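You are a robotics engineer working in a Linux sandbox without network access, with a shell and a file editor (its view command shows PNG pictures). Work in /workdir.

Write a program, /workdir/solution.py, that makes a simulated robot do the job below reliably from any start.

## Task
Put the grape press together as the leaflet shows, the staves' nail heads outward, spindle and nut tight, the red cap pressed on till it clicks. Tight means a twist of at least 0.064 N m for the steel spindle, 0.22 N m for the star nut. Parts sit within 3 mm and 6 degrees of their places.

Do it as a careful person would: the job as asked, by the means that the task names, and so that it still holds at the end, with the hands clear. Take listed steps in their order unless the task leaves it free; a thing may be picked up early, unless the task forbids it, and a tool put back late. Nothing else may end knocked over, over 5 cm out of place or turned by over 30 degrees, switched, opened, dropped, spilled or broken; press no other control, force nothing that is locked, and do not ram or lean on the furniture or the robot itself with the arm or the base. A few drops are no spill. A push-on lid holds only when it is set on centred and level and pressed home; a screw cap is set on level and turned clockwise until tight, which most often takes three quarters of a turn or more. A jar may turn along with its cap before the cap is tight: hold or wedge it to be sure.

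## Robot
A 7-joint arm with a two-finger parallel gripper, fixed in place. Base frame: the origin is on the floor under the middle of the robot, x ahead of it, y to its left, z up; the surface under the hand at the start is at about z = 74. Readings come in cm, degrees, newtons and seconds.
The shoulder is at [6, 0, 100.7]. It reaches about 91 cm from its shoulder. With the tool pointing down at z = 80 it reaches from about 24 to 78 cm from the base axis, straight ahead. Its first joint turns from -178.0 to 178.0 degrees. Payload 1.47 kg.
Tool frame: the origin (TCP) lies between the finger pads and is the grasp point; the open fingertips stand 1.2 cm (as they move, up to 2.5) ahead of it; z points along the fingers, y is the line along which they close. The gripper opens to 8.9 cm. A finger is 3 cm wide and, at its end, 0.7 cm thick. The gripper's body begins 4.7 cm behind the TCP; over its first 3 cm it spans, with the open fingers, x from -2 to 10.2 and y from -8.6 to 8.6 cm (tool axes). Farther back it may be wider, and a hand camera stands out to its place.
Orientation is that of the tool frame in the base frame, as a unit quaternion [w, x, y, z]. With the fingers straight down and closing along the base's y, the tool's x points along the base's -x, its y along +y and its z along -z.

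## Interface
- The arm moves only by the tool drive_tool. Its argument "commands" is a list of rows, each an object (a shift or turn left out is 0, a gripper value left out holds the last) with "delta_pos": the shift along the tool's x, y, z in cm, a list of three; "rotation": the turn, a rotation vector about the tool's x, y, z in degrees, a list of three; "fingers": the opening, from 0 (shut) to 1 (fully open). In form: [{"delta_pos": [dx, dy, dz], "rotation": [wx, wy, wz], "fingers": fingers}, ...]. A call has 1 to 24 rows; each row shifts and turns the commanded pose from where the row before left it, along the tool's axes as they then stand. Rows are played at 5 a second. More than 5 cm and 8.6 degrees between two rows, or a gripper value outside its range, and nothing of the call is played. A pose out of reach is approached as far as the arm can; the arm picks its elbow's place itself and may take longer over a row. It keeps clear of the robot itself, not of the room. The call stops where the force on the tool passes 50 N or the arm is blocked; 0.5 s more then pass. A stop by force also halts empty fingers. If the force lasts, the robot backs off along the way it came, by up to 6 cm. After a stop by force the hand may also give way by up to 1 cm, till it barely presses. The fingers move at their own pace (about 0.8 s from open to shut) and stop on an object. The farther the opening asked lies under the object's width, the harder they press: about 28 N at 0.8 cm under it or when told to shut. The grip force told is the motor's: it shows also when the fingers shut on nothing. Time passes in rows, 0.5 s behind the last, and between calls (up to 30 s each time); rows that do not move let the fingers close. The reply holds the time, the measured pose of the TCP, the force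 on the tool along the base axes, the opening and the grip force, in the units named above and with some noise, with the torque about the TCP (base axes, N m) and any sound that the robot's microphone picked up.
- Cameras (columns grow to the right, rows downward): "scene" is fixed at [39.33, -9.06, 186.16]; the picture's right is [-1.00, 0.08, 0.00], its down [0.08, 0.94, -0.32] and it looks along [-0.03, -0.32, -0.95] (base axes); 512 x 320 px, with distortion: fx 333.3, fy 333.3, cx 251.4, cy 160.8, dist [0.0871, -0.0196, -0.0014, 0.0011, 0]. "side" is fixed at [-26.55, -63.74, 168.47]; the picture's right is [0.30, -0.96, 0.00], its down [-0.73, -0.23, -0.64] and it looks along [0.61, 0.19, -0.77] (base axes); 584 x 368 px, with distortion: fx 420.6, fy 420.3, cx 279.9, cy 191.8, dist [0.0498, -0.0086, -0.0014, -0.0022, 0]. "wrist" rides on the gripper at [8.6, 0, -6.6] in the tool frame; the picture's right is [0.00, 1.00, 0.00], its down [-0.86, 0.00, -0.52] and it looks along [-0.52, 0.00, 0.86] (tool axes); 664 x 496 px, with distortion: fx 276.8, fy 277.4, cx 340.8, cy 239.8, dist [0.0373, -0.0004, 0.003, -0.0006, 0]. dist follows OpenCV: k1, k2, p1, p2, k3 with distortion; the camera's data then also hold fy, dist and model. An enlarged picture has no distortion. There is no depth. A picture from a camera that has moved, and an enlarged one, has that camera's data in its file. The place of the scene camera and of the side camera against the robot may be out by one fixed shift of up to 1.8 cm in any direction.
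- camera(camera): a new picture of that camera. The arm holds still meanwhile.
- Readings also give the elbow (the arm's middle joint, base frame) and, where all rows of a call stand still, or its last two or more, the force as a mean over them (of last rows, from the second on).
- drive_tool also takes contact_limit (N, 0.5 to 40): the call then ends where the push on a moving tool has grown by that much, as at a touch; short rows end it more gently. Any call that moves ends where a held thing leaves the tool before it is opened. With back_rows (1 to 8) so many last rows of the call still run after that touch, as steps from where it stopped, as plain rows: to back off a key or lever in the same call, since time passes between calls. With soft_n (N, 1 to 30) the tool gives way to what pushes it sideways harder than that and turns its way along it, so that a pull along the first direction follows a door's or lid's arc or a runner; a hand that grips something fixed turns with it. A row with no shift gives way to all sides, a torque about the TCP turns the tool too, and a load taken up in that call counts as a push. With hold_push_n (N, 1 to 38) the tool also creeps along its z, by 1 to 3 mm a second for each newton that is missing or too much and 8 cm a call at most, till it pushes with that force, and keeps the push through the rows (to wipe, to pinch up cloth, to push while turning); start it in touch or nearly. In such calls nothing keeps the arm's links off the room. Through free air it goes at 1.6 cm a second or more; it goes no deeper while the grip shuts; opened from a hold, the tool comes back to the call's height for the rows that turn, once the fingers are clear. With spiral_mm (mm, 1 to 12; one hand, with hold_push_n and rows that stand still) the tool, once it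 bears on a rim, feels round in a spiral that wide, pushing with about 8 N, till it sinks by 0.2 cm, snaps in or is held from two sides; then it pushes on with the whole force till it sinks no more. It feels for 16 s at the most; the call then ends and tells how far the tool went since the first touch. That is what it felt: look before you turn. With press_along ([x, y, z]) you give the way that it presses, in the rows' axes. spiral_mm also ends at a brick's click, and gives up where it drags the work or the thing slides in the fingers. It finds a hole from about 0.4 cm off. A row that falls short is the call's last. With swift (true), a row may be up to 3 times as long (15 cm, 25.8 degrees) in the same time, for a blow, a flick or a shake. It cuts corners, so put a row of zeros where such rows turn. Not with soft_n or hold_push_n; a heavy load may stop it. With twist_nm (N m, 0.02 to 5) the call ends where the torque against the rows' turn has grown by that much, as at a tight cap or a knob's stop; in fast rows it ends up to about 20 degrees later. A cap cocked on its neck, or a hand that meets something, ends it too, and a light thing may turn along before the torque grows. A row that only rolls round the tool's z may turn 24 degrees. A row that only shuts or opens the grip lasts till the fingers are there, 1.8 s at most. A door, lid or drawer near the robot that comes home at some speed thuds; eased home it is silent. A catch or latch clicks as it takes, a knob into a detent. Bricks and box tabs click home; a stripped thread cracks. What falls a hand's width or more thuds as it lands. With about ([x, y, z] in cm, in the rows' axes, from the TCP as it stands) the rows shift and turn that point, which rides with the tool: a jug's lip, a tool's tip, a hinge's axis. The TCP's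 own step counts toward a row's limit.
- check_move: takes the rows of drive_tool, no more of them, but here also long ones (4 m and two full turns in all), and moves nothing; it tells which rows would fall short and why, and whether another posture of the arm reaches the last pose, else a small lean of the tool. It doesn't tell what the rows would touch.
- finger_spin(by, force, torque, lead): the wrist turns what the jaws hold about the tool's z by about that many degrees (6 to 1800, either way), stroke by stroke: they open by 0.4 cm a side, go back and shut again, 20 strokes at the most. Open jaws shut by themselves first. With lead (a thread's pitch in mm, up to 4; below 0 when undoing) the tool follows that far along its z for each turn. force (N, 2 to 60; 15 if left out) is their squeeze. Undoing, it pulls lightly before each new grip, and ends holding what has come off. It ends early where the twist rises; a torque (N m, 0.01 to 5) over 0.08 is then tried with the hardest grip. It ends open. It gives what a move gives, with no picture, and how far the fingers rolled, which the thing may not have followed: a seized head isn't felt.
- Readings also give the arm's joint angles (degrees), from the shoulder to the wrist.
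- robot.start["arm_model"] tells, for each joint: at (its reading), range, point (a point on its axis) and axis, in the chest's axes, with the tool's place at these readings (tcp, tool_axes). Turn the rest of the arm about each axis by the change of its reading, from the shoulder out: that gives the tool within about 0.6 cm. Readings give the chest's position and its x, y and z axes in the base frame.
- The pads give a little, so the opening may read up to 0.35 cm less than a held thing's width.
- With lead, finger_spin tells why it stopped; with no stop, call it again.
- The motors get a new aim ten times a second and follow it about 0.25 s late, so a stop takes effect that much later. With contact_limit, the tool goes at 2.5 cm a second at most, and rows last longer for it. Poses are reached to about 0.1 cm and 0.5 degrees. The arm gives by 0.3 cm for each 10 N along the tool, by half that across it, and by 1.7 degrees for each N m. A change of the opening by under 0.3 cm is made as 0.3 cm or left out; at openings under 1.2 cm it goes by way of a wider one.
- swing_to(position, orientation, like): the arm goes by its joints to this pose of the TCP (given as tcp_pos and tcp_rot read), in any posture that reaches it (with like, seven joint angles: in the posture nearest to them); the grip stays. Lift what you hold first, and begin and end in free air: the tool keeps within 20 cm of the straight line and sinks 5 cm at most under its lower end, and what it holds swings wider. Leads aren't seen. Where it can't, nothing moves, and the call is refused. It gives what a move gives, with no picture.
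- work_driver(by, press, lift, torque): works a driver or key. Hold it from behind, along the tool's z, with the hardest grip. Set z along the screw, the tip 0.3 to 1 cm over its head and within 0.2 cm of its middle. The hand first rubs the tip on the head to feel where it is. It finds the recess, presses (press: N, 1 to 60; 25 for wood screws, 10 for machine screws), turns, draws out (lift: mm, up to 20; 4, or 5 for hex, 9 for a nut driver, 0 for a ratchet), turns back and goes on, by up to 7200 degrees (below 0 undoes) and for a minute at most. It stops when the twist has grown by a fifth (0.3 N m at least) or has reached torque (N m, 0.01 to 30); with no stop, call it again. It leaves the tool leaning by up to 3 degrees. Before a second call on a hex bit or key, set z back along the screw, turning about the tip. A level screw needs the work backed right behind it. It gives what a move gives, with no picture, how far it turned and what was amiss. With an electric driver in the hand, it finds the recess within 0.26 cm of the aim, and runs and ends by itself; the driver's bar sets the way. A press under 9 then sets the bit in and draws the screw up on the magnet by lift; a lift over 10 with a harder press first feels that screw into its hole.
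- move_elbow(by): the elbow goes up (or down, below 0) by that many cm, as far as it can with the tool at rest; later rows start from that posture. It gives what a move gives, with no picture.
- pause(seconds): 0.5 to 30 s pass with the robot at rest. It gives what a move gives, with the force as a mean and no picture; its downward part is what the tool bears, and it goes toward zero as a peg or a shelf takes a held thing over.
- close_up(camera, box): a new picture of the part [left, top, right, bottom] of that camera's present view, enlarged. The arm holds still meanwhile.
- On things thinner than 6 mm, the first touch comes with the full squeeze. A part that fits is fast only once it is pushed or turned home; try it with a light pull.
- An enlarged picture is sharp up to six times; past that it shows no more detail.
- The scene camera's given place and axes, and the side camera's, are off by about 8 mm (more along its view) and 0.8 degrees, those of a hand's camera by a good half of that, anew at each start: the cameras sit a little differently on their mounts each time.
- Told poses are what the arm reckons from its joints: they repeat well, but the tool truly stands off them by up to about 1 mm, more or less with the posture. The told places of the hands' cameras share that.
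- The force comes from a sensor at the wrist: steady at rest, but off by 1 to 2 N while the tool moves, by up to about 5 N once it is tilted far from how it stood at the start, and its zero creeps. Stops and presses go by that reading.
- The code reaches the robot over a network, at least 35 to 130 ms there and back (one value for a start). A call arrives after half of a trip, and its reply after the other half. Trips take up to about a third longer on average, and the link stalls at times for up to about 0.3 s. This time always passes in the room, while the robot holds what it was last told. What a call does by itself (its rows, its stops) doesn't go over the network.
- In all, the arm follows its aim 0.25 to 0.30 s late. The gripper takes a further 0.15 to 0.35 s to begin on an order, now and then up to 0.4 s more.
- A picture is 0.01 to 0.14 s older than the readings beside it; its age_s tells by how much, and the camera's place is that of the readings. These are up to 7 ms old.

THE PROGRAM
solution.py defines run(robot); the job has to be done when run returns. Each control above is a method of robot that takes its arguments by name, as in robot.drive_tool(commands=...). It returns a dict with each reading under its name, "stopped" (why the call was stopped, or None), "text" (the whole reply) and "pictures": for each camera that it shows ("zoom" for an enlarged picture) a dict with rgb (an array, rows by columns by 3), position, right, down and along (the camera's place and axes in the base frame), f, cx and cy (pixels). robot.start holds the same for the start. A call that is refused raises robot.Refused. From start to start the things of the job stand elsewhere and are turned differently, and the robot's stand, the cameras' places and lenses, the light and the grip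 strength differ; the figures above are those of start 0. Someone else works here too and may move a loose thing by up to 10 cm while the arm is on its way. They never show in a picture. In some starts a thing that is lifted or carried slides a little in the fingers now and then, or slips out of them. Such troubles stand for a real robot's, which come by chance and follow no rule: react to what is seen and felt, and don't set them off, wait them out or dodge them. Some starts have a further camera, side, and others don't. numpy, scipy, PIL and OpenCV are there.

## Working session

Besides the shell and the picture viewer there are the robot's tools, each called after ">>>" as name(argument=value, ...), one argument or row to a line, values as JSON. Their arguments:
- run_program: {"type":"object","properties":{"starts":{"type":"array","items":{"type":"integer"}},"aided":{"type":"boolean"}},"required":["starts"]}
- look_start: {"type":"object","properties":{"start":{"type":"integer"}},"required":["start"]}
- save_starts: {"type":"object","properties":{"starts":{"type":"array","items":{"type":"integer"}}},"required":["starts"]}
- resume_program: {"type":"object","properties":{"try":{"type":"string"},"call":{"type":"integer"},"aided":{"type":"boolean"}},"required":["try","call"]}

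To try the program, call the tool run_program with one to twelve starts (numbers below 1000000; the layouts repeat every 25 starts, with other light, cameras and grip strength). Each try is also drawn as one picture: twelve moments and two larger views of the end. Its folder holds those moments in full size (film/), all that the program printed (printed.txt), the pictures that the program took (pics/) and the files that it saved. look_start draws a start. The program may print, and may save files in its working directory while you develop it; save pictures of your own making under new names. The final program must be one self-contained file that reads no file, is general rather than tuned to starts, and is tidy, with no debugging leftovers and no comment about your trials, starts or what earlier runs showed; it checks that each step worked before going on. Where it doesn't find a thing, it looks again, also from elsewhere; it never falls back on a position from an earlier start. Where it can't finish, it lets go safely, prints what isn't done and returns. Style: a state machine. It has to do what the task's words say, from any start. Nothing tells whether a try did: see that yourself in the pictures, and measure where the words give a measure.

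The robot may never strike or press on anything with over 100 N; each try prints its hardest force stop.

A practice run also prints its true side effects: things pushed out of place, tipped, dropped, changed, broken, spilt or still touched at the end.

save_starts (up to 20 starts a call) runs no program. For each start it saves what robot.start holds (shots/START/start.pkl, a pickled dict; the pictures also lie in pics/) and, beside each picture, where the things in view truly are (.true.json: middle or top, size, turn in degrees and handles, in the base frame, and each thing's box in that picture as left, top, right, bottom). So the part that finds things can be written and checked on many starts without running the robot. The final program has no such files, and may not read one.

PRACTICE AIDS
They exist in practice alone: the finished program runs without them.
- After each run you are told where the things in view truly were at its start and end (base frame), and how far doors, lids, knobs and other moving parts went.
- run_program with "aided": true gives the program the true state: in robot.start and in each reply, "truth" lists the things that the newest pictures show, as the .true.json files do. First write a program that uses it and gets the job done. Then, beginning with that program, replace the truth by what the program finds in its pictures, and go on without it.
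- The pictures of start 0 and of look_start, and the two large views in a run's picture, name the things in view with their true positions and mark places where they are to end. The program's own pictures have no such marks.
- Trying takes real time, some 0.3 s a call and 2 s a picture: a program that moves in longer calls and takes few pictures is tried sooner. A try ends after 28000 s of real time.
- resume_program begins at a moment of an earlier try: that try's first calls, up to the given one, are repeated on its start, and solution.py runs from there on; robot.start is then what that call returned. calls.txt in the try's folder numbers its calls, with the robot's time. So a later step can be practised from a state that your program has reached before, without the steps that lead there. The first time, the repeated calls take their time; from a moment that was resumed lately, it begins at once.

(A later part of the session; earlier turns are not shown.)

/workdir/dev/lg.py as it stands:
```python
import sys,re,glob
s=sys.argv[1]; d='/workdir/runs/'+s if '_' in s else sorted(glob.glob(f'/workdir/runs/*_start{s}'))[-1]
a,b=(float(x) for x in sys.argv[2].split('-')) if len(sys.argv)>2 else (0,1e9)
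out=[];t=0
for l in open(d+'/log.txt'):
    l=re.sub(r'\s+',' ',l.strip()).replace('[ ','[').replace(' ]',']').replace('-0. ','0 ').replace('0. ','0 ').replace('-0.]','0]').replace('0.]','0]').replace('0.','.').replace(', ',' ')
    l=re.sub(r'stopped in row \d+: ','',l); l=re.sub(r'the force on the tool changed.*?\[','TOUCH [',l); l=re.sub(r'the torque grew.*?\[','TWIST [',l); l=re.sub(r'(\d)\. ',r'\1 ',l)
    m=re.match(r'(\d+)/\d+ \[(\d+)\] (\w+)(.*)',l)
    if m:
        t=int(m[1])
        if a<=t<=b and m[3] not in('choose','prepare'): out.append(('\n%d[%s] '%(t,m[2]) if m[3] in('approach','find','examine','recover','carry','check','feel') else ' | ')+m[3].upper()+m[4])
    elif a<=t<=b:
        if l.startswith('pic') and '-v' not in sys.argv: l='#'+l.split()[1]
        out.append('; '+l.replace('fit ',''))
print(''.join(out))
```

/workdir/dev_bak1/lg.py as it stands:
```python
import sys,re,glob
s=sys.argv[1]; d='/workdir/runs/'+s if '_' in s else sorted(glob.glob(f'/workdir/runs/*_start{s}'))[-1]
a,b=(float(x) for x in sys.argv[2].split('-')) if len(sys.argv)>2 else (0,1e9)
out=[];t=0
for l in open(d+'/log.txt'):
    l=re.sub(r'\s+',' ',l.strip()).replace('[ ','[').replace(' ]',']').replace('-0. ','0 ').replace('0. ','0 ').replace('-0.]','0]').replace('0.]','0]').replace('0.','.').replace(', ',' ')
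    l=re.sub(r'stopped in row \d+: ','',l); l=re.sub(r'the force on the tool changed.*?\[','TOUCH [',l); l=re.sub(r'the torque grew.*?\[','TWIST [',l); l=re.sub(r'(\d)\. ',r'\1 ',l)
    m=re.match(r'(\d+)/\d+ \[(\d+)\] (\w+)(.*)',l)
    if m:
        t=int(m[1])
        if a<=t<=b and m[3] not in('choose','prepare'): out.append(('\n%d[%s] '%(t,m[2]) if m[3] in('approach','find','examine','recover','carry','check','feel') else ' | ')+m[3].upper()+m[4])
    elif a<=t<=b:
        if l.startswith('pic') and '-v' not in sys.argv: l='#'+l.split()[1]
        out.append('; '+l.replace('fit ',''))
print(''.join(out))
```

>>> run_program(
  starts=[0,1,2,3,5,6,7,8,9,10,11],
)

```text
start 0: the program ran to its end; ended at 463 s after 264 calls; force stops 0; side effects: none; picture: runs/023_start0/film.png
truly, at the start (base frame, cm): press pan middle [51.2, -43.7, 78.3], turned -134.0 degrees; oak stave middle [60.5, -13.8, 79.2], turned -135.0 degrees; oak stave middle [64.0, -17.3, 79.2], turned -135.0 degrees; oak stave middle [67.5, -20.9, 79.2], turned -135.0 degrees; oak stave middle [71.1, -24.4, 79.2], turned -135.0 degrees; oak stave middle [74.6, -27.9, 79.2], turned -135.0 degrees; oak stave middle [56.9, -17.3, 79.2], turned -135.0 degrees; oak stave middle [60.5, -20.9, 79.2], turned -135.0 degrees; oak stave middle [64.0, -24.4, 79.2], turned -135.0 degrees; oak stave middle [67.5, -27.9, 79.2], turned -135.0 degrees; oak stave middle [71.1, -31.5, 79.2], turned -135.0 degrees; drain grid middle [33.7, -68.9, 75.7], turned 89.0 degrees; iron hoop middle [42.9, -25.2, 74.7], turned -131.0 degrees; pressing board middle [27.0, -56.5, 78.0], turned -133.0 degrees; pressing board middle [22.4, -81.0, 78.0], turned -168.0 degrees; thrust plate middle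 [29.1, -39.1, 74.5], turned -119.0 degrees
truly, at the end (base frame, cm): press pan middle [51.2, -43.7, 78.3], turned -134.0 degrees; oak stave middle [60.3, -40.9, 85.4], turned 82.0 degrees; oak stave middle [55.7, -45.9, 85.4], turned 10.0 degrees; oak stave middle [67.5, -20.9, 79.2], turned -135.0 degrees; oak stave middle [71.1, -24.4, 79.2], turned -135.0 degrees; oak stave middle [74.6, -27.9, 79.2], turned -135.0 degrees; oak stave middle [58.8, -44.2, 85.4], turned 47.0 degrees; oak stave middle [62.3, -24.0, 79.9], turned -135.0 degrees; oak stave middle [64.6, -25.0, 79.2], turned -135.0 degrees; oak stave middle [67.5, -27.9, 79.2], turned -135.0 degrees; oak stave middle [71.1, -31.5, 79.2], turned -135.0 degrees; drain grid middle [54.6, -40.1, 82.7], turned 120.0 degrees; iron hoop middle [42.9, -25.2, 74.7], turned -131.0 degrees; pressing board middle [27.0, -56.5, 78.0], turned -133.0 degrees; pressing board middle [22.4, -81.0, 78.0], turned -168.0 degrees; thrust plate middle [29.1, -39.1, 74.5], turned -119.0 degrees
Trouble in 'carry': it slipped out of the fingers
Trouble in 'grasp': the fingers met something on their way to the stave
Trouble in 'grasp': the fingers met something on their way to the stave
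Trouble in 'grasp': the fingers met something on their way to the stave
Trouble in 'grasp': the fingers met something on their way to the stave
Trouble in 'grasp': the fingers met something on their way to the stave
Trouble in 'grasp': the fingers met something on their way to the stave
Not done: stave, stave, stave, stave, stave, stave, stave, hoop, pressing board, pressing board, thrust plate, star nut, cap, cup, spout
done 5 t 462.6 real 594

start 1: the program ran to its end; ended at 1210 s after 704 calls; force stops 0; side effects: none; picture: runs/023_start1/film.png
truly, at the start (base frame, cm): press pan middle [58.0, 45.8, 78.3], turned -50.0 degrees; oak stave middle [20.7, 54.4, 79.2], turned -27.0 degrees; oak stave middle [23.0, 58.8, 79.2], turned -27.0 degrees; oak stave middle [25.3, 63.2, 79.2], turned -27.0 degrees; oak stave middle [27.6, 67.7, 79.2], turned -27.0 degrees; oak stave middle [29.9, 72.1, 79.2], turned -27.0 degrees; oak stave middle [25.1, 52.1, 79.2], turned -27.0 degrees; oak stave middle [27.4, 56.5, 79.2], turned -27.0 degrees; oak stave middle [29.7, 60.9, 79.2], turned -27.0 degrees; oak stave middle [32.0, 65.4, 79.2], turned -27.0 degrees; oak stave middle [34.3, 69.8, 79.2], turned -27.0 degrees; drain grid middle [81.8, 34.7, 75.7], turned -44.0 degrees; iron hoop middle [35.6, 39.4, 74.7], turned -48.0 degrees; pressing board middle [69.9, 19.9, 78.0], turned -34.0 degrees; pressing board middle [88.3, 19.7, 78.0], turned 31.0 degrees; thrust plate middle [49.7, 31.0, 74.5], turned -53.0 degrees
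truly, at the end (base frame, cm): press pan middle [51.9, 41.0, 78.3], turned -49.0 degrees; oak stave middle [49.9, 50.4, 85.4], turned 167.0 degrees; oak stave middle [46.3, 50.0, 85.4], turned -157.0 degrees; oak stave middle [43.7, 47.7, 85.4], turned -121.0 degrees; oak stave middle [42.9, 44.2, 85.4], turned -85.0 degrees; oak stave middle [44.3, 40.9, 85.4], turned -49.0 degrees; oak stave middle [53.1, 48.5, 85.4], turned 131.0 degrees; oak stave middle [54.4, 45.2, 85.4], turned 95.0 degrees; oak stave middle [53.7, 41.7, 85.4], turned 59.0 degrees; oak stave middle [50.9, 39.4, 85.4], turned 23.0 degrees; oak stave middle [47.4, 39.0, 85.4], turned -12.0 degrees; drain grid middle [48.7, 44.8, 82.7], turned -33.0 degrees; iron hoop middle [48.6, 44.7, 88.9], turned -48.0 degrees; pressing board middle [50.7, 46.5, 86.6], turned -49.0 degrees; pressing board middle [46.6, 43.0, 86.6], turned 131.0 degrees; thrust plate middle [48.6, 44.7, 91.1], turned -42.0 degrees
The press is put together.
done 20 t 1209.6 real 1673

start 2: the program ran to its end; ended at 975 s after 576 calls; force stops 0; side effects: none; picture: runs/023_start2/film.png
truly, at the start (base frame, cm): press pan middle [68.0, 2.5, 78.3], turned -95.0 degrees; oak stave middle [47.5, 29.2, 79.2], turned -80.0 degrees; oak stave middle [52.4, 30.0, 79.2], turned -80.0 degrees; oak stave middle [57.4, 30.9, 79.2], turned -80.0 degrees; oak stave middle [62.3, 31.7, 79.2], turned -80.0 degrees; oak stave middle [67.2, 32.6, 79.2], turned -80.0 degrees; oak stave middle [48.3, 24.3, 79.2], turned -80.0 degrees; oak stave middle [53.3, 25.1, 79.2], turned -80.0 degrees; oak stave middle [58.2, 26.0, 79.2], turned -80.0 degrees; oak stave middle [63.1, 26.8, 79.2], turned -80.0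 degrees; oak stave middle [68.1, 27.6, 79.2], turned -80.0 degrees; drain grid middle [72.2, -25.0, 75.7], turned -110.0 degrees; iron hoop middle [47.8, 4.9, 74.7], turned -87.0 degrees; pressing board middle [57.9, -21.1, 78.0], turned -89.0 degrees; pressing board middle [72.4, -41.7, 78.0], turned 128.0 degrees; thrust plate middle [50.4, -29.6, 74.5], turned 12.0 degrees
truly, at the end (base frame, cm): press pan middle [68.0, 2.5, 78.3], turned -95.0 degrees; oak stave middle [73.4, 10.4, 85.4], turned 120.0 degrees; oak stave middle [70.7, 12.7, 85.4], turned 157.0 degrees; oak stave middle [67.1, 13.0, 85.4], turned -167.0 degrees; oak stave middle [64.0, 11.2, 85.4], turned -131.0 degrees; oak stave middle [62.6, 7.9, 85.4], turned -95.0 degrees; oak stave middle [74.2, 6.9, 85.4], turned 85.0 degrees; oak stave middle [72.7, 3.6, 85.4], turned 49.0 degrees; oak stave middle [69.6, 1.7, 85.4], turned 13.0 degrees; oak stave middle [66.1, 2.0, 85.4], turned -23.0 degrees; oak stave middle [63.4, 4.4, 85.4], turned -59.0 degrees; drain grid middle [68.4, 7.4, 82.7], turned -65.0 degrees; iron hoop middle [68.3, 7.4, 88.9], turned -95.0 degrees; pressing board middle [71.1, 7.3, 86.6], turned -95.0 degrees; pressing board middle [65.7, 7.7, 86.6], turned 85.0 degrees; thrust plate middle [68.4, 7.4, 91.1], turned 37.0 degrees
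Trouble in 'prepare': there is no way to grip the spout
Trouble in 'prepare': there is no way to grip the spout
Trouble in 'prepare': there is no way to grip the spout
Trouble in 'prepare': there is no way to grip the spout
Trouble in 'prepare': there is no way to grip the spout
Trouble in 'prepare': there is no way to grip the spout
Not done: spout
done 19 t 975.1 real 1391

start 3: the program ran to its end; ended at 1090 s after 678 calls; force stops 0; side effects: none; picture: runs/023_start3/film.png
truly, at the start (base frame, cm): press pan middle [49.7, 42.0, 78.3], turned -52.0 degrees; oak stave middle [19.3, 59.1, 79.2], turned -62.0 degrees; oak stave middle [23.7, 61.4, 79.2], turned -62.0 degrees; oak stave middle [28.1, 63.8, 79.2], turned -62.0 degrees; oak stave middle [32.5, 66.1, 79.2], turned -62.0 degrees; oak stave middle [36.9, 68.5, 79.2], turned -62.0 degrees; oak stave middle [21.6, 54.7, 79.2], turned -62.0 degrees; oak stave middle [26.0, 57.0, 79.2], turned -62.0 degrees; oak stave middle [30.4, 59.4, 79.2], turned -62.0 degrees; oak stave middle [34.8, 61.7, 79.2], turned -62.0 degrees; oak stave middle [39.3, 64.1, 79.2], turned -62.0 degrees; drain grid middle [73.5, 26.4, 75.7], turned -58.0 degrees; iron hoop middle [31.2, 30.3, 74.7], turned -37.0 degrees; pressing board middle [68.1, -0.4, 78.0], turned -28.0 degrees; pressing board middle [82.1, 15.0, 78.0], turned -152.0 degrees; thrust plate middle [61.6, 21.3, 74.5], turned 129.0 degrees
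truly, at the end (base frame, cm): press pan middle [49.7, 42.0, 78.3], turned -52.0 degrees; oak stave middle [52.5, 46.0, 85.4], turned 92.0 degrees; oak stave middle [44.7, 51.2, 85.4], turned -160.0 degrees; oak stave middle [41.9, 49.0, 85.4], turned -124.0 degrees; oak stave middle [40.9, 45.6, 85.4], turned -88.0 degrees; oak stave middle [42.1, 42.2, 85.4], turned -51.0 degrees; oak stave middle [51.3, 49.4, 85.4], turned 128.0 degrees; oak stave middle [48.2, 51.4, 85.4], turned 164.0 degrees; oak stave middle [51.5, 42.6, 85.4], turned 56.0 degrees; oak stave middle [48.6, 40.4, 85.4], turned 20.0 degrees; oak stave middle [45.1, 40.3, 85.4], turned -16.0 degrees; drain grid middle [46.7, 45.9, 82.7], turned -30.0 degrees; iron hoop middle [46.8, 45.7, 88.9], turned 128.0 degrees; pressing board middle [48.9, 47.5, 86.6], turned -52.0 degrees; pressing board middle [44.5, 44.3, 86.6], turned 128.0 degrees; thrust plate middle [46.7, 45.9, 91.1], turned 137.0 degrees
Trouble in 'find': the hoop is not to be seen
The press is put together.
done 20 t 1090.1 real 1549

start 5: the program ran to its end; ended at 1084 s after 664 calls; force stops 0; side effects: none; picture: runs/023_start5/film.png
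truly, at the start (base frame, cm): press pan middle [46.4, 49.7, 78.3], turned -44.0 degrees; oak stave middle [18.6, 57.7, 79.2], turned -45.0 degrees; oak stave middle [22.2, 61.3, 79.2], turned -45.0 degrees; oak stave middle [25.7, 64.8, 79.2], turned -45.0 degrees; oak stave middle [29.2, 68.3, 79.2], turned -45.0 degrees; oak stave middle [32.8, 71.9, 79.2], turned -45.0 degrees; oak stave middle [22.2, 54.2, 79.2], turned -45.0 degrees; oak stave middle [25.7, 57.7, 79.2], turned -45.0 degrees; oak stave middle [29.2, 61.3, 79.2], turned -45.0 degrees; oak stave middle [32.8, 64.8, 79.2], turned -45.0 degrees; oak stave middle [36.3, 68.4, 79.2], turned -45.0 degrees; drain grid middle [68.2, 30.5, 75.7], turned -111.0 degrees; iron hoop middle [28.7, 39.4, 74.7], turned -37.0 degrees; pressing board middle [61.1, 22.0, 78.0], turned -41.0 degrees; pressing board middle [71.9, 7.7, 78.0], turned -132.0 degrees; thrust plate middle [46.0, 28.3, 74.5], turned -65.0 degrees
truly, at the end (base frame, cm): press pan middle [44.3, 47.5, 78.3], turned -44.0 degrees; oak stave middle [41.6, 56.7, 85.4], turned 172.0 degrees; oak stave middle [38.1, 56.1, 85.4], turned -152.0 degrees; oak stave middle [35.6, 53.4, 85.4], turned -116.0 degrees; oak stave middle [35.0, 49.9, 85.4], turned -80.0 degrees; oak stave middle [36.7, 46.8, 85.4], turned -44.0 degrees; oak stave middle [44.8, 55.1, 85.4], turned 136.0 degrees; oak stave middle [46.5, 51.9, 85.4], turned 100.0 degrees; oak stave middle [46.0, 48.4, 85.4], turned 63.0 degrees; oak stave middle [43.4, 45.8, 85.4], turned 27.0 degrees; oak stave middle [40.0, 45.2, 85.4], turned -8.0 degrees; drain grid middle [40.7, 50.8, 82.7], turned -55.0 degrees; iron hoop middle [40.8, 51.0, 88.9], turned -45.0 degrees; pressing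 board middle [42.7, 52.9, 86.6], turned -44.0 degrees; pressing board middle [38.9, 49.0, 86.6], turned 136.0 degrees; thrust plate middle [40.8, 51.0, 91.1], turned -69.0 degrees
The press is put together.
done 20 t 1084.2 real 1621

start 6: the program ran to its end; ended at 937 s after 550 calls; force stops 0; side effects: none; picture: runs/023_start6/film.png
truly, at the start (base frame, cm): press pan middle [62.1, 0.9, 78.3], turned -87.0 degrees; oak stave middle [44.6, 30.2, 79.2], turned -90.0 degrees; oak stave middle [49.6, 30.2, 79.2], turned -90.0 degrees; oak stave middle [54.6, 30.3, 79.2], turned -90.0 degrees; oak stave middle [59.6, 30.3, 79.2], turned -90.0 degrees; oak stave middle [64.6, 30.3, 79.2], turned -90.0 degrees; oak stave middle [44.7, 25.2, 79.2], turned -90.0 degrees; oak stave middle [49.7, 25.2, 79.2], turned -90.0 degrees; oak stave middle [54.7, 25.3, 79.2], turned -90.0 degrees; oak stave middle [59.7, 25.3, 79.2], turned -90.0 degrees; oak stave middle [64.7, 25.3, 79.2], turned -90.0 degrees; drain grid middle [62.5, -23.9, 75.7], turned 112.0 degrees; iron hoop middle [40.2, 8.0, 74.7], turned -80.0 degrees; pressing board middle [43.8, -26.0, 78.0], turned -177.0 degrees; pressing board middle [59.5, -39.4, 78.0], turned 84.0 degrees; thrust plate middle [44.5, -16.1, 74.5], turned -79.0 degrees
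truly, at the end (base frame, cm): press pan middle [62.1, 0.9, 78.3], turned -87.0 degrees; oak stave middle [66.3, 9.5, 85.4], turned 129.0 degrees; oak stave middle [63.3, 11.3, 85.4], turned 165.0 degrees; oak stave middle [59.7, 11.1, 85.4], turned -158.0 degrees; oak stave middle [56.9, 8.9, 85.4], turned -122.0 degrees; oak stave middle [56.1, 5.4, 85.4], turned -87.0 degrees; oak stave middle [67.7, 6.1, 85.4], turned 93.0 degrees; oak stave middle [66.7, 2.6, 85.4], turned 57.0 degrees; oak stave middle [63.9, 0.4, 85.4], turned 22.0 degrees; oak stave middle [60.3, 0.2, 85.4], turned -15.0 degrees; oak stave middle [57.3, 2.1, 85.4], turned -51.0 degrees; drain grid middle [61.9, 5.8, 82.7], turned 146.0 degrees; iron hoop middle [61.9, 5.8, 88.9], turned -86.0 degrees; pressing board middle [64.6, 5.9, 86.6], turned -86.0 degrees; pressing board middle [59.2, 5.5, 86.6], turned 94.0 degrees; thrust plate middle [61.9, 5.8, 91.1], turned -46.0 degrees
Trouble in 'prepare': there is no way to grip the spout
Trouble in 'prepare': there is no way to grip the spout
Trouble in 'prepare': there is no way to grip the spout
Trouble in 'prepare': there is no way to grip the spout
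Trouble in 'prepare': there is no way to grip the spout
Trouble in 'prepare': there is no way to grip the spout
Not done: spout
done 19 t 937.3 real 1398

start 7: the program ran to its end; ended at 945 s after 578 calls; force stops 0; side effects: none; picture: runs/023_start7/film.png
truly, at the start (base frame, cm): press pan middle [60.2, -6.5, 78.3], turned -97.0 degrees; oak stave middle [40.3, 24.1, 79.2], turned -86.0 degrees; oak stave middle [45.3, 24.5, 79.2], turned -86.0 degrees; oak stave middle [50.3, 24.9, 79.2], turned -86.0 degrees; oak stave middle [55.3, 25.3, 79.2], turned -86.0 degrees; oak stave middle [60.3, 25.7, 79.2], turned -86.0 degrees; oak stave middle [40.7, 19.1, 79.2], turned -86.0 degrees; oak stave middle [45.7, 19.5, 79.2], turned -86.0 degrees; oak stave middle [50.7, 19.9, 79.2], turned -86.0 degrees; oak stave middle [55.7, 20.3, 79.2], turned -86.0 degrees; oak stave middle [60.6, 20.7, 79.2], turned -86.0 degrees; drain grid middle [59.9, -44.5, 75.7], turned 65.0 degrees; iron hoop middle [35.1, -3.5, 74.7], turned 1.0 degrees; pressing board middle [30.1, -38.2, 78.0], turned 40.0 degrees; pressing board middle [68.7, -31.3, 78.0], turned 23.0 degrees; thrust plate middle [36.1, -16.5, 74.5], turned 2.0 degrees
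truly, at the end (base frame, cm): press pan middle [59.9, -6.4, 78.3], turned -96.0 degrees; oak stave middle [65.4, 1.4, 85.4], turned 120.0 degrees; oak stave middle [62.7, 3.8, 85.4], turned 157.0 degrees; oak stave middle [59.2, 4.2, 85.4], turned -168.0 degrees; oak stave middle [56.1, 2.3, 85.4], turned -132.0 degrees; oak stave middle [54.6, -0.9, 85.4], turned -96.0 degrees; oak stave middle [66.2, -2.1, 85.4], turned 84.0 degrees; oak stave middle [64.7, -5.4, 85.4], turned 48.0 degrees; oak stave middle [61.6, -7.1, 85.4], turned 12.0 degrees; oak stave middle [58.0, -6.8, 85.4], turned -24.0 degrees; oak stave middle [55.4, -4.4, 85.4], turned -60.0 degrees; drain grid middle [60.4, -1.4, 82.7], turned 91.0 degrees; iron hoop middle [60.4, -1.6, 88.9], turned 85.0 degrees; pressing board middle [63.2, -1.8, 86.6], turned -95.0 degrees; pressing board middle [57.9, -1.2, 86.6], turned 84.0 degrees; thrust plate middle [60.4, -1.5, 91.1], turned 27.0 degrees
Trouble in 'screw_nut': the star nut does not come tight
Trouble in 'grasp': the fingers missed the star nut
Trouble in 'grasp': the fingers missed the star nut
Trouble in 'grasp': the fingers missed the star nut
Trouble in 'grasp': the fingers missed the star nut
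Trouble in 'grasp': the fingers missed the star nut
Not done: star nut, cap, cup, spout
done 16 t 945.0 real 1387

start 8: the program ran to its end; ended at 1045 s after 612 calls; force stops 0; side effects: none; picture: runs/023_start8/film.png
truly, at the start (base frame, cm): press pan middle [68.7, 1.3, 78.3], turned -91.0 degrees; oak stave middle [47.1, 28.5, 79.2], turned -92.0 degrees; oak stave middle [52.1, 28.3, 79.2], turned -92.0 degrees; oak stave middle [57.1, 28.1, 79.2], turned -92.0 degrees; oak stave middle [62.1, 28.0, 79.2], turned -92.0 degrees; oak stave middle [67.1, 27.8, 79.2], turned -92.0 degrees; oak stave middle [46.9, 23.5, 79.2], turned -92.0 degrees; oak stave middle [51.9, 23.3, 79.2], turned -92.0 degrees; oak stave middle [56.9, 23.1, 79.2], turned -92.0 degrees; oak stave middle [61.9, 23.0, 79.2], turned -92.0 degrees; oak stave middle [66.9, 22.8, 79.2], turned -92.0 degrees; drain grid middle [74.6, -34.1, 75.7], turned -86.0 degrees; iron hoop middle [48.5, 8.0, 74.7], turned -83.0 degrees; pressing board middle [49.2, -28.8, 78.0], turned 13.0 degrees; pressing board middle [60.4, -43.4, 78.0], turned 91.0 degrees; thrust plate middle [53.1, -9.4, 74.5], turned -111.0 degrees
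truly, at the end (base frame, cm): press pan middle [68.7, 1.3, 78.3], turned -91.0 degrees; oak stave middle [73.6, 9.5, 85.4], turned 125.0 degrees; oak stave middle [70.7, 11.6, 85.4], turned 161.0 degrees; oak stave middle [67.1, 11.7, 85.4], turned -163.0 degrees; oak stave middle [64.2, 9.7, 85.4], turned -127.0 degrees; oak stave middle [63.0, 6.3, 85.4], turned -91.0 degrees; oak stave middle [74.6, 6.0, 85.4], turned 88.0 degrees; oak stave middle [73.4, 2.7, 85.4], turned 53.0 degrees; oak stave middle [70.4, 0.6, 85.4], turned 16.0 degrees; oak stave middle [66.8, 0.7, 85.4], turned -19.0 degrees; oak stave middle [64.0, 2.9, 85.4], turned -55.0 degrees; drain grid middle [68.8, 6.1, 82.7], turned -57.0 degrees; iron hoop middle [68.8, 6.2, 88.9], turned -92.0 degrees; pressing board middle [71.5, 6.2, 86.6], turned -92.0 degrees; pressing board middle [66.2, 6.2, 86.6], turned 88.0 degrees; thrust plate middle [68.9, 6.2, 91.1], turned -103.0 degrees
The press is put together.
done 20 t 1045.4 real 1571

start 9: the program ran to its end; ended at 1178 s after 708 calls; force stops 0; side effects: none; picture: runs/023_start9/film.png
truly, at the start (base frame, cm): press pan middle [39.5, 47.7, 78.3], turned -44.0 degrees; oak stave middle [8.6, 60.7, 79.2], turned -47.0 degrees; oak stave middle [12.3, 64.1, 79.2], turned -47.0 degrees; oak stave middle [15.9, 67.5, 79.2], turned -47.0 degrees; oak stave middle [19.6, 71.0, 79.2], turned -47.0 degrees; oak stave middle [23.2, 74.4, 79.2], turned -47.0 degrees; oak stave middle [12.0, 57.1, 79.2], turned -47.0 degrees; oak stave middle [15.7, 60.5, 79.2], turned -47.0 degrees; oak stave middle [19.3, 63.9, 79.2], turned -47.0 degrees; oak stave middle [23.0, 67.3, 79.2], turned -47.0 degrees; oak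 stave middle [26.6, 70.7, 79.2], turned -47.0 degrees; drain grid middle [65.0, 31.1, 75.7], turned -50.0 degrees; iron hoop middle [21.3, 39.0, 74.7], turned -41.0 degrees; pressing board middle [55.7, 25.5, 78.0], turned -41.0 degrees; pressing board middle [75.1, 20.1, 78.0], turned -1.0 degrees; thrust plate middle [35.1, 20.0, 74.5], turned 166.0 degrees
truly, at the end (base frame, cm): press pan middle [39.5, 47.7, 78.3], turned -44.0 degrees; oak stave middle [36.8, 56.9, 85.4], turned 172.0 degrees; oak stave middle [33.2, 56.3, 85.4], turned -152.0 degrees; oak stave middle [30.7, 53.7, 85.4], turned -116.0 degrees; oak stave middle [30.2, 50.1, 85.4], turned -80.0 degrees; oak stave middle [32.0, 46.9, 85.4], turned -44.0 degrees; oak stave middle [40.0, 55.3, 85.4], turned 136.0 degrees; oak stave middle [41.7, 52.1, 85.4], turned 100.0 degrees; oak stave middle [41.1, 48.6, 85.4], turned 64.0 degrees; oak stave middle [38.7, 46.0, 85.4], turned 28.0 degrees; oak stave middle [35.2, 45.3, 85.4], turned -8.0 degrees; drain grid middle [35.9, 51.2, 82.7], turned -13.0 degrees; iron hoop middle [35.9, 51.1, 88.9], turned -45.0 degrees; pressing board middle [37.7, 53.2, 86.6], turned -44.0 degrees; pressing board middle [34.1, 49.4, 86.6], turned 136.0 degrees; thrust plate middle [35.9, 51.2, 91.1], turned -178.0 degrees
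Trouble in 'feel': the spindle does not go in
Trouble in 'recover': it slipped out of the fingers
Trouble in 'grasp': the fingers missed the drain grid
The press is put together.
done 20 t 1178.0 real 1699

start 10: the program ran to its end; ended at 487 s after 254 calls; force stops 0; side effects: none; picture: runs/023_start10/film.png
truly, at the start (base frame, cm): press pan middle [45.1, 54.4, 78.3], turned -41.0 degrees; oak stave middle [13.8, 60.5, 79.2], turned -45.0 degrees; oak stave middle [17.3, 64.0, 79.2], turned -45.0 degrees; oak stave middle [20.9, 67.5, 79.2], turned -45.0 degrees; oak stave middle [24.4, 71.1, 79.2], turned -45.0 degrees; oak stave middle [27.9, 74.6, 79.2], turned -45.0 degrees; oak stave middle [17.3, 56.9, 79.2], turned -45.0 degrees; oak stave middle [20.9, 60.5, 79.2], turned -45.0 degrees; oak stave middle [24.4, 64.0, 79.2], turned -45.0 degrees; oak stave middle [27.9, 67.5, 79.2], turned -45.0 degrees; oak stave middle [31.5, 71.1, 79.2], turned -45.0 degrees; drain grid middle [65.1, 37.5, 75.7], turned -18.0 degrees; iron hoop middle [25.2, 42.9, 74.7], turned -41.0 degrees; pressing board middle [58.4, 25.3, 78.0], turned -176.0 degrees; pressing board middle [71.6, 14.3, 78.0], turned -140.0 degrees; thrust plate middle [40.9, 16.7, 74.5], turned -30.0 degrees
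truly, at the end (base frame, cm): press pan middle [42.0, 49.5, 78.3], turned -40.0 degrees; oak stave middle [13.8, 60.5, 79.2], turned -45.0 degrees; oak stave middle [17.3, 64.0, 79.2], turned -45.0 degrees; oak stave middle [20.9, 67.5, 79.2], turned -45.0 degrees; oak stave middle [24.4, 71.1, 79.2], turned -45.0 degrees; oak stave middle [27.9, 74.6, 79.2], turned -45.0 degrees; oak stave middle [17.3, 56.9, 79.2], turned -45.0 degrees; oak stave middle [20.9, 60.5, 79.2], turned -45.0 degrees; oak stave middle [24.4, 64.0, 79.2], turned -45.0 degrees; oak stave middle [27.9, 67.5, 79.2], turned -45.0 degrees; oak stave middle [31.5, 71.1, 79.2], turned -45.0 degrees; drain grid middle [65.1, 37.5, 75.7], turned -18.0 degrees; iron hoop middle [66.1, 2.1, 74.7], turned 180.0 degrees; pressing board middle [58.4, 25.3, 78.0], turned -176.0 degrees; pressing board middle [71.6, 14.3, 78.0], turned -140.0 degrees; thrust plate middle [40.9, 16.7, 74.5], turned -30.0 degrees
Trouble in 'screw_spindle': the spindle does not come tight
Trouble in 'grasp': the spindle is caught
Trouble in 'lower': it slipped out of the fingers
Trouble in 'grasp': the spindle is caught
Trouble in 'recover': it slipped out of the fingers
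Trouble in 'grasp': the spindle is caught
Trouble in 'recover': it slipped out of the fingers
Not done: spindle, drain grid, stave, stave, stave, stave, stave, stave, stave, stave, stave, stave, hoop, pressing board, pressing board, thrust plate, star nut, cap, cup, spout
done 0 t 486.5 real 574

start 11: the program ran to its end; ended at 1128 s after 638 calls; force stops 0; side effects: none; picture: runs/023_start11/film.png
truly, at the start (base frame, cm): press pan middle [57.5, 33.3, 78.3], turned -43.0 degrees; oak stave middle [27.0, 48.6, 79.2], turned -34.0 degrees; oak stave middle [29.8, 52.8, 79.2], turned -34.0 degrees; oak stave middle [32.6, 56.9, 79.2], turned -34.0 degrees; oak stave middle [35.3, 61.1, 79.2], turned -34.0 degrees; oak stave middle [38.1, 65.2, 79.2], turned -34.0 degrees; oak stave middle [31.1, 45.8, 79.2], turned -34.0 degrees; oak stave middle [33.9, 50.0, 79.2], turned -34.0 degrees; oak stave middle [36.7, 54.1, 79.2], turned -34.0 degrees; oak stave middle [39.5, 58.3, 79.2], turned -34.0 degrees; oak stave middle [42.3, 62.4, 79.2], turned -34.0 degrees; drain grid middle [75.6, 20.6, 75.7], turned -48.0 degrees; iron hoop middle [34.8, 25.2, 74.7], turned -43.0 degrees; pressing board middle [67.5, 11.2, 78.0], turned -54.0 degrees; pressing board middle [84.7, 10.0, 78.0], turned 71.0 degrees; thrust plate middle [46.7, 15.5, 74.5], turned -87.0 degrees
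truly, at the end (base frame, cm): press pan middle [57.5, 33.3, 78.3], turned -43.0 degrees; oak stave middle [59.6, 37.7, 85.4], turned 102.0 degrees; oak stave middle [59.2, 34.2, 85.4], turned 66.0 degrees; oak stave middle [56.8, 31.5, 85.4], turned 30.0 degrees; oak stave middle [53.2, 30.8, 85.4], turned -7.0 degrees; oak stave middle [50.0, 32.3, 85.4], turned -43.0 degrees; oak stave middle [57.9, 40.9, 85.4], turned 137.0 degrees; oak stave middle [54.6, 42.4, 85.4], turned 173.0 degrees; oak stave middle [51.1, 41.6, 85.4], turned -151.0 degrees; oak stave middle [48.6, 39.0, 85.4], turned -115.0 degrees; oak stave middle [48.2, 35.4, 85.4], turned -79.0 degrees; drain grid middle [53.9, 36.7, 82.7], turned -28.0 degrees; iron hoop middle [53.8, 36.6, 88.9], turned -42.0 degrees; pressing board middle [55.8, 38.6, 86.6], turned -42.0 degrees; pressing board middle [52.1, 34.6, 86.6], turned 137.0 degrees; thrust plate middle [54.0, 36.6, 91.1], turned -69.0 degrees
Trouble in 'carry': it slipped out of the fingers
Trouble in 'prepare': there is no way to grip the spout
Trouble in 'prepare': there is no way to grip the spout
Trouble in 'prepare': there is no way to grip the spout
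Trouble in 'prepare': there is no way to grip the spout
Trouble in 'prepare': there is no way to grip the spout
Trouble in 'prepare': there is no way to grip the spout
Not done: spout
done 19 t 1128.4 real 1560
```

```bash
cd /workdir/dev; python lg.py 10 100-400 | cut -c1-650; echo; python lg.py 9 60-330 | cut -c1-420; echo; python lg.py 7 700-900 | grep -A3 "star nut" | cut -c1-900 | head -8
```

```text
100[0] CHECK | MAKE_ROOM
102[0] APPROACH cap w2.18 o3.8 take [41 51 77 0 0 -9.] leave [31 47 77 0 0 1.] -> table; #11; cap r.70 s.86 [.01 -.01 0] [0 0 0] | GRASP
113[0] CARRY w 2.21 F [-.1 -.1 -.5]; #12; cap r.25 s.88 [-.04 .03 .06] [.1 .1 0] | LOWER; stop TOUCH [46.14 24.09 76.81] F [.0 .3 .2] M [-.05 -.02 -.01] w 2.21 | RELEASE [.03 0 -.08] F [0 .3 .2]
120[0] CHECK | MAKE_ROOM
121[0] APPROACH pan w1.97 o3.6 take [56 62 84 0 0 61.] leave [56 56 84 0 0 61.] -> table; #13; pan+ r.25 s.83 [.03 -.03 -.04] [0 0 0] | GRASP | SLIDE; #14; pan+ r.25 s.75 [.01 .21 -.02] [0 0 .6]
142[0] APPROACH spindle w1.2 o2.8 take [15 51 88 0 0 5.] leave [58 62 94 0 0 -91.] -> pan; #15; stand+ r.25 s.78 [.06 -.05 0] [0 0 0]; spindle r.25 s.88 [.01 0 0] [-.1 .2 0]; colour .49 | GRASP
154[0] CARRY w 1.15 F [-.1 0 -1.9]; #16; spindle r.25 s.75 [.02 0 .02] [.2 -.1 0]; pan+ r.25 s.77 [-.03 .05 -.02] [0 0 0] | LOWER; stop TOUCH [38.41 52.61 94.14] F [-.1 .3 -.6] M [-.08 .07 -.01] w 1.15 | START_THREAD [-.06 0 -.04] F [-.1 .3 -.6] | RELEASE [-.09 .07 -.13] F [-3.3 -6.7 .7] | SCREW_SPINDLE; stop TWIST [38.42 52.74 93.97] F [-.3 -.2 -.9] M [-.03 -.05 .0] w 1.12; TROUBLE the spindle does not come tight
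287[0] RECOVER
288[0] APPROACH spindle w1.2 o2.8 take [58 62 94 0 0 9.] leave [58 62 94 0 0 -91.] -> pan; #17; pan+ r.25 s.78 [.02 -.03 -.01] [0 0 -.1]; spindle r.25 s.62 [.03 .05 0] [0 -.1 0]; colour .35 | GRASP; stop TOUCH [38.29 52.57 94.82] F [-3.7 -4.5 4.9] M [-.12 .11 -.04] w 1.12; TROUBLE the spindle is caught
299[0] RECOVER
300[0] CARRY w 1.12 F [-1.4 .3 -13.3]; #18; spindle r.25 s.70 [-.04 .03 -.01] [-.4 -.1 0]; pan+ r.25 s.76 [0 -.03 -.01] [0 0 0] | LOWER; stop TOUCH [38.36 52.63 96.93] F [-.9 -1.0 -4.7] M [.0 .02 -.03] w 1.12
304[0] FEEL [-.07 -.02 2.81] F [-.9 -1 -4.7]
304[0] CARRY w 1.12 F [0 .4 -13.1]; #19; spindle r.25 s.66 [.01 .01 -.02] [-.2 .2 0]; pan+ r.25 s.76 [-.01 .01 -.01] [0 0 0] | LOWER; stop the held thing left the tool; the commanded pose is now the measured one [38.55 52.75 97.89] F [.1 .1 -.7] M [-.02 .0 -.03] w .11; TROUBLE it slipped out of the fingers | TRACE_DROP; #20; #21; pan+ r.25 s.75 [-.01 0 -.01] [0 0 0]; spindle r.50 s.89 [-.07 .04 -.52] [0 -.5 0]; colour .30; colour .34; #22; #23; pan+ r.25 s.77 [0 0 -.01] [0 0 .1]; spindle r.50 s.87 [-.09 .02 -.46] [0 -.5 0]; colour .33; colour .30
328[0] FIND; #24; #25; spindle r.70 s.12 [.08 -.17 0] [0 0 -.1]; spindle r.70 s.16 [-.11 -.3 0] [0 0 0]; spindle r.70 s.32 [-.07 .18 0] [0 0 0]; spindle r.70 s.41 [.05 -.23 0] [0 0 -1.7]
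338[0] EXAMINE; #26; #27; #28; spindle r.90 s.35 [.18 .22 .07] [-3.5 -.7 .5]; spindle r.90 s.26 [.19 .02 .04] [.2 .1 0]; spindle r.90 s.46 [.47 -.31 -.02] [-4 -2.7 0]
349[0] FIND; #29; #30; #31; #32; #33; #34; #35; spindle r.70 s.56 [.1 -.14 0] [0 0 -.1]; spindle r.70 s.32 [-.22 -.01 0] [0 0 0]; spindle r.70 s.52 [.15 -.03 0] [0 0 2.2]; spindle r.70 s.18 [-.03 -.11 0] [0 0 .3]
378[0] EXAMINE; #36; #37; #38; spindle r.90 s.54 [.05 -.02 -.2] [-.2 -.4 -2.3]; spindle r.90 s.42 [.43 -.33 0] [.9 1.9 -1.5]; spindle r.90 s.45 [.22 -.1 -.03] [.2 1 -1.3]
395[0] FIND; #39; #40; spindle r.70 s.64 [-.23 .01 0] [0 0 0]; spindle r.70 s.72 [-.05 -.22 0] [0 0 .1]; spindle r.70 s.39 [.17 -.11 0] [0 0 -.5]; spindle r.70 s.46 [.02 .17 0] [0 0 .5]

 | GRASP
83[0] CARRY w 1.15 F [.2 .2 -1.6]; #10; spindle r.25 s.70 [.05 .03 .02] [-.2 .3 0]; pan+ r.25 s.77 [.02 .04 -.01] [0 0 0] | LOWER | START_THREAD [-.04 -.01 -.04] F [-.3 -.3 1.8]
102[0] FEEL [-.05 -.03 -.13] F [2.61 -.18 -4.16]
103[0] CARRY w 1.11 F [5.9 5.4 -17.4]; #11; spindle r.25 s.57 [.03 .03 0] [-.3 .8 0]; pan+ r.25 s.77 [-.01 -.04 -.01] [0 0 .1] | LOWER; stop TOUCH [36 51.16 95.67] F [-.1 -3.3 -6.5] M [-.02 .01 -.01] w 1.11
114[0] FEEL [.03 -.06 1.51] F [-.1 -3.3 -6.5]
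115[0] CARRY w 1.11 F [1.9 -2 -13.8]; #12; spindle r.25 s.61 [-.1 .01 .01] [-.1 -.8 0]; pan+ r.25 s.77 [.01 0 0] [0 0 0] | LOWER [.08 .12]; stop TOUCH [35.97 51.21 96.17] F [-.3 -5.5 -6.8] M [.04 -.2 -.03] w 1.11
120[0] FEEL [.02 -.01 2.] F [-.3 -5.5 -6.8]
121[0] CARRY w 1.11 F [.5 -4.1 -15.8]; #13; spindle r.25 s.68 [-.09 .01 .01] [-.1 -.5 0]; pan+ r.25 s.78 [-.02 .02 0] [0 0 0] | LOWER [-.08 -.12]; stop TOUCH [35.94 51.23 96.5] F [1.1 -4.6 -6.1] M [-.09 .04 .0] w 1.11
126[0] FEEL [.03 -.03 2.32] F [1.1 -4.6 -6.1]
127[0] CARRY w 1.11 F [2.7 -.8 -14.5]; #14; spindle r.25 s.64 [-.01 0 .01] [.1 .2 0]; pan+ r.25 s.78 [-.01 0 0] [0 0 0] | LOWER [-.12 .08]; stop TOUCH [35.85 51.28 96.97] F [2.6 -4.6 -6.6] M [-.16 .03 .0] w 1.11
132[0] FEEL [-.02 0 2.79] F [2.6 -4.6 -6.6]
133[0] CARRY w 1.11 F [3.8 -2.5 -13.8]; #15; spindle r.25 s.66 [-.1 0 0] [0 -.7 0]; pan+ r.25 s.78 [.02 .01 .01] [0 0 0] | LOWER [.12 -.08]; stop TOUCH [35.75 51.38 97.27] F [-.2 -3.6 -7.7] M [-.07 -.01 -.02] w 1.11
137[0] FEEL [-.12 .09 3.08] F [-.2 -3.6 -7.7]
138[0] CARRY w 1.11 F [-.5 3 -15.2]; #16; spindle r.25 s.71 [-.01 0 .01] [.1 -.4 0]; pan+ r.25 s.77 [-.01 -.02 .01] [0 0 0] | LOWER [.06 .26]; stop TOUCH [35.84 51.32 97.42] F [-1.8 -2.9 -9.4] M [-.11 .04 -.02] w 1.11
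142[0] FEEL [-.03 .06 3.23] F [-1.8 -2.9 -9.4]
143[0] CARRY w 1.11 F [.2 -1 -14.5]; #17; spindle r.25 s.74 [.03 -.03 -.01] [.3 .1 0]; pan+ r.25 s.79 [-.02 0 0] [0 0 0] | LOWER [-.22 -.15]; stop TOUCH [35.78 51.27 97.75] F [.7 1.4 -9.6] M [.01 -.02 .01] w 1.11
147[0] FEEL [-.09 .01 3.57] F [.7 1.4 -9.6]; TROUBLE the spindle does not go in
147[0] RECOVER; stop the held thing left the tool; the commanded pose is now the measured one [35.84 51.18 101.01] F [.7 .5 -.3] M [-.07 .09 .0] w .07; TROUBLE it slipped out of the fingers | TRACE_DROP; #18; #19; pan+ r.25 s.76 [0 -.04 -.01] [0 0 .1]; spindle r.50 s.73 [-.02 -.03 -.11] [.2 -.2 0]; colour .31; colour .32 | RELEASE | SCREW_SPINDLE; stop the twist at the wrist rose to the torque asked for [35.93 51.19 
290[0] CHECK; #20; pan+ r.25 s.79 [-.03 -.04 0] [0 0 .1]; spindle r.50 s.92 [-.06 -.07 .02] [.5 -.4 0]; colour .35
293[1] APPROACH drain grid w2.2 o3.8 take [29 66 79 28 -23 39.] leave [60 58 86 36 4 -7.] -> pan; #21; drain grid r.70 s.93 [.2 -.23 0] [0 0 .1] | GRASP; TROUBLE the fingers missed the drain grid
316[1] RECOVER
318[1] APPROACH drain grid w2.2 o3.8 take [28 66 79 28 -22 38.] leave [60 58 86 36 4 -7.] -> pan; #22; drain grid r.70 s.19 [.15 .11 0] [0 0 .1]; colour .26

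734[16] APPROACH star nut w5.4 o7.0 take [-34 44 77 0 0 -3.] leave [-2 55 95 0 0 -85.] -> pan; #61; star nut r.70 s.71 [-.12 .01 0] [0 0 0] | GRASP
745[16] CARRY w 5.38 F [.2 .1 -1.2]; #62; star nut r.25 s.79 [0 .02 .05] [.1 .1 0]; pan+ r.25 s.77 [.03 .07 0] [0 0 .1] | LOWER; stop TOUCH [6.76 -1.69 95.36] F [-.4 .1 .1] M [.02 .06 .0] w 5.38 | RELEASE [-.04 .01 -.04] F [-.4 .1 .1] | SCREW_NUT; stop TWIST [6.72 -1.81 94.45] F [-.5 -.5 .7] M [-.09 .08 -.1] w 5.38; stop TWIST [6.77 -1.68 94.45] F [.6 2.3 .3] M [-.04 -.01 -.06] w 5.38; stop TWIST [6.78 -1.69 94.45] F [.4 -.1 -.4] M [.01 .03 -.29] w 5.38; stop TWIST [6.75 -1.66 94.46] F [.0 .9 -.2] M [-.03 .04 -.14] w 5.38; TROUBLE the star nut does not come tight
893[16] RECOVER; stop the held thing left the tool; the commanded pose is now the measured one [6.74 -1.65 97.45] F [-.1 .1 -.5] M [-.02 -.01 .0] w 4.45
895[16] APPROACH star nut w5.4 o7.0 take [-2 55 95 0 0 5.] leave [-2 55 95 0 0 -85.] -> pan; #63; pan+ r.25 s.52 [-.03 .01 0] [0 0 -.7]; pan+ r.70 s.50 [-.13 -.01 0] [0 0 1.]; star nut r.25 s.53 [.05 .02 0] [.1 .1 .1]; colour .42 | GRASP; TROUBLE the fingers missed the star nut
```

```bash
cd /workdir/runs; awk '$2>752 && $2<896 {printf "%s ", $2}' 023_start7/calls.txt; echo; grep -n -A8 "screw_nut" 023_start7/log.txt | cut -c1-260 | head -12; for s in 1 2 3 5 6 8 9 11; do echo -n "$s: "; (cd ../dev; python lg.py $s | grep -o "SCREW_NUT.*" | sed 's/F \[[^]]*\]//g; s/stop TWIST \[[^ ]* [^ ]*//g; s/M \[[^ ]* [^ ]*//g; s/w 5[^;]*//g' | cut -c1-200); done;  for s in 0 1 2 3 5 6 7 8 11; do echo -n "$s: "; (cd ../dev; python lg.py $s | grep -o "LOWER.*SCREW_SPINDLE.*" | cut -c1-330); done
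```

```text
752.9 756.9 758.1 759.1 760.5 761.4 762.2 764.8 766.0 768.3 769.7 770.7 771.4 773.6 774.8 777.0 778.4 779.3 780.1 782.7 783.9 786.0 787.6 788.6 789.4 792.4 793.5 795.7 797.1 798.1 798.8 801.4 802.6 804.8 806.1 807.1 807.9 810.1 811.5 813.6 815.0 816.0 816.8 819.0 820.1 822.3 823.7 824.7 825.4 827.6 828.8 831.0 832.4 833.3 834.1 836.3 837.9 840.0 841.4 842.4 843.2 845.4 846.5 848.7 849.9 850.9 851.6 853.8 855.0 857.2 858.6 859.5 860.3 862.5 863.7 865.9 867.2 868.2 869.0 870.0 871.1 872.5 873.9 880.6 881.8 884.0 885.2 886.2 886.9 887.7 888.9 891.0 892.2 893.4 895.1 
349:758/940 [16] screw_nut 
350-      stop stopped in row 2: the torque grew by the amount asked; the commanded pose is now the measured one  [60.72 -1.81 94.45] F [-0.5, -0.5, 0.7] M [-0.09, 0.08, -0.1] w 5.38
351-      stop stopped in row 14: the torque grew by the amount asked; the commanded pose is now the measured one  [60.77 -1.68 94.45] F [0.6, 2.3, 0.3] M [-0.04, -0.01, -0.06] w 5.38
352-      stop stopped in row 2: the torque grew by the amount asked; the commanded pose is now the measured one  [60.78 -1.69 94.45] F [0.4, -0.1, -0.4] M [0.01, 0.03, -0.29] w 5.38
353-      stop stopped in row 3: the torque grew by the amount asked; the commanded pose is now the measured one  [60.75 -1.66 94.46] F [0.0, 0.9, -0.2] M [-0.03, 0.04, -0.14] w 5.38
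354-   TROUBLE the star nut does not come tight
355-893/1325 [16] recover 
356-      stop stopped in row 3: the held thing left the tool; the commanded pose is now the measured one  [60.74 -1.65 97.45] F [-0.1, 0.1, -0.5] M [-0.02, -0.01, 0.0] w 4.45
357-895/1333 [16] choose 
1: SCREW_NUT;  94.5]   -.07] ;  94.49]   -.28] 
2: SCREW_NUT;  94.4]   -.11] ;  94.41]   -.22] ;  94.44]   -.16] ;  94.46]   -.32] 
3: SCREW_NUT;  94.53]   -.09] ;  94.53]   -.16] ;  94.54]   -.26] ;  94.54]   -.25] 
5: SCREW_NUT;  94.46]   -.13] ;  94.52]   -.27] 
6: SCREW_NUT;  94.43]   -.11] ;  94.44]   -.29] 
8: SCREW_NUT;  94.42]   -.22] ;  94.45]   -.31] 
9: SCREW_NUT;  94.49]   -.21] ;  94.51]   -.23] ;  94.56]   -.34] ;  94.58]   -.33] 
11: SCREW_NUT;  94.43]   -.14] ;  94.42]   -.26] 
0: LOWER; stop TOUCH [54.58 -4.26 94.07] F [.1 .0 -.2] M [.02 -.03 .02] w 1.12 | START_THREAD [.03 .05 -.02] F [.1 0 -.2] | RELEASE [.06 .13 -.09] F [0 .1 -1.5] | SCREW_SPINDLE; stop the twist at the wrist rose to the torque asked for [54.6 -4.2 93.12] F [.3 .1 .1] M [-.02 .05 .01] w 1.84
1: LOWER; stop TOUCH [48.63 44.71 94.11] F [-.6 -.4 .1] M [.05 -.03 .01] w 1.12 | START_THREAD [-.06 .02 -.04] F [-.6 -.4 .1] | RELEASE [-.04 0 -.08] F [-.8 -.1 -1.5] | SCREW_SPINDLE; stop the twist at the wrist rose to the torque asked for [48.63 44.68 93.11] F [-.2 .1 .0] M [-.02 -.03 .01] w 1.85
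2: LOWER; stop TOUCH [68.39 7.31 94.13] F [-.1 .0 .1] M [.03 .01 .01] w 1.12 | START_THREAD [.05 .05 -.04] F [-.1 0 .1] | RELEASE [.04 .15 -.1] F [.3 -.2 -1.8] | SCREW_SPINDLE; stop the twist at the wrist rose to the torque asked for [68.43 7.34 93.24] F [.4 .3 .1] M [-.07 .07 .0] w 1.85
3: LOWER; stop TOUCH [46.76 45.77 94.12] F [-.8 .0 .0] M [.02 -.07 .01] w 1.13 | START_THREAD [-.03 .01 0] F [-.8 0 0] | RELEASE [-.16 .14 -.06] F [-2.6 1.3 -.3] | SCREW_SPINDLE; stop the twist at the wrist rose to the torque asked for [46.67 45.88 93.2] F [-.1 -.2 -.1] M [.01 -.02 .01] w 1.83
5: LOWER; stop TOUCH [4.66 5.87 94.08] F [-.1 .0 .3] M [-.02 .01 .01] w 1.18 | START_THREAD [-.07 .02 -.01] F [-.1 0 .3] | RELEASE [.03 .03 -.1] F [.3 -5.5 1.1] | SCREW_SPINDLE; stop the twist at the wrist rose to the torque asked for [4.71 5.9 93.08] F [.0 -.1 .0] M [.02 .0 -.01] w 1.82
6: LOWER; stop TOUCH [61.86 5.68 94.12] F [-.8 .4 .1] M [-.01 -.02 .01] w 1.16 | START_THREAD [.04 0 0] F [-.8 .4 .1] | RELEASE [.02 .15 -.1] F [-.7 3.2 -1.4] | SCREW_SPINDLE; stop the twist at the wrist rose to the torque asked for [61.84 5.71 93.16] F [-.5 .0 .6] M [.01 -.07 -.01] w 1.85
7: LOWER; stop TOUCH [6.78 -1.79 94.07] F [-1.5 .9 -1.0] M [-.01 .13 .01] w 1.17 | START_THREAD [-.01 .08 -.04] F [-1.5 .9 -1.] | RELEASE [.03 .34 -.02] F [-3.1 -1.1 -5.] | SCREW_SPINDLE; stop the twist at the wrist rose to the torque asked for [6.79 -1.68 93.18] F [.2 .1 .0] M [-.01 .04 -.01] w 1.83
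8: LOWER; stop TOUCH [68.77 6.21 94.12] F [-1.1 -.1 -.1] M [.01 -.06 .01] w 1.12 | START_THREAD [-.01 .01 -.02] F [-1.1 -.1 -.1] | RELEASE [-.02 -.03 -.11] F [-5.5 -2 -2.8] | SCREW_SPINDLE; stop the twist at the wrist rose to the torque asked for [68.74 6.15 93.09] F [-.1 -.2 -.1] M [.03 -.01 .0] w 1.85
11: LOWER; stop TOUCH [53.94 36.65 94.06] F [-.1 -.1 -.3] M [-.02 .04 .01] w 1.12 | START_THREAD [-.04 .04 -.02] F [-.1 -.1 -.3] | RELEASE [-.07 .09 -.1] F [.9 -3.3 -1.7] | SCREW_SPINDLE; stop the twist at the wrist rose to the torque asked for [53.94 36.66 93.07] F [-.3 .2 -.2] M [-.02 -.03 .02] w 1.84
```

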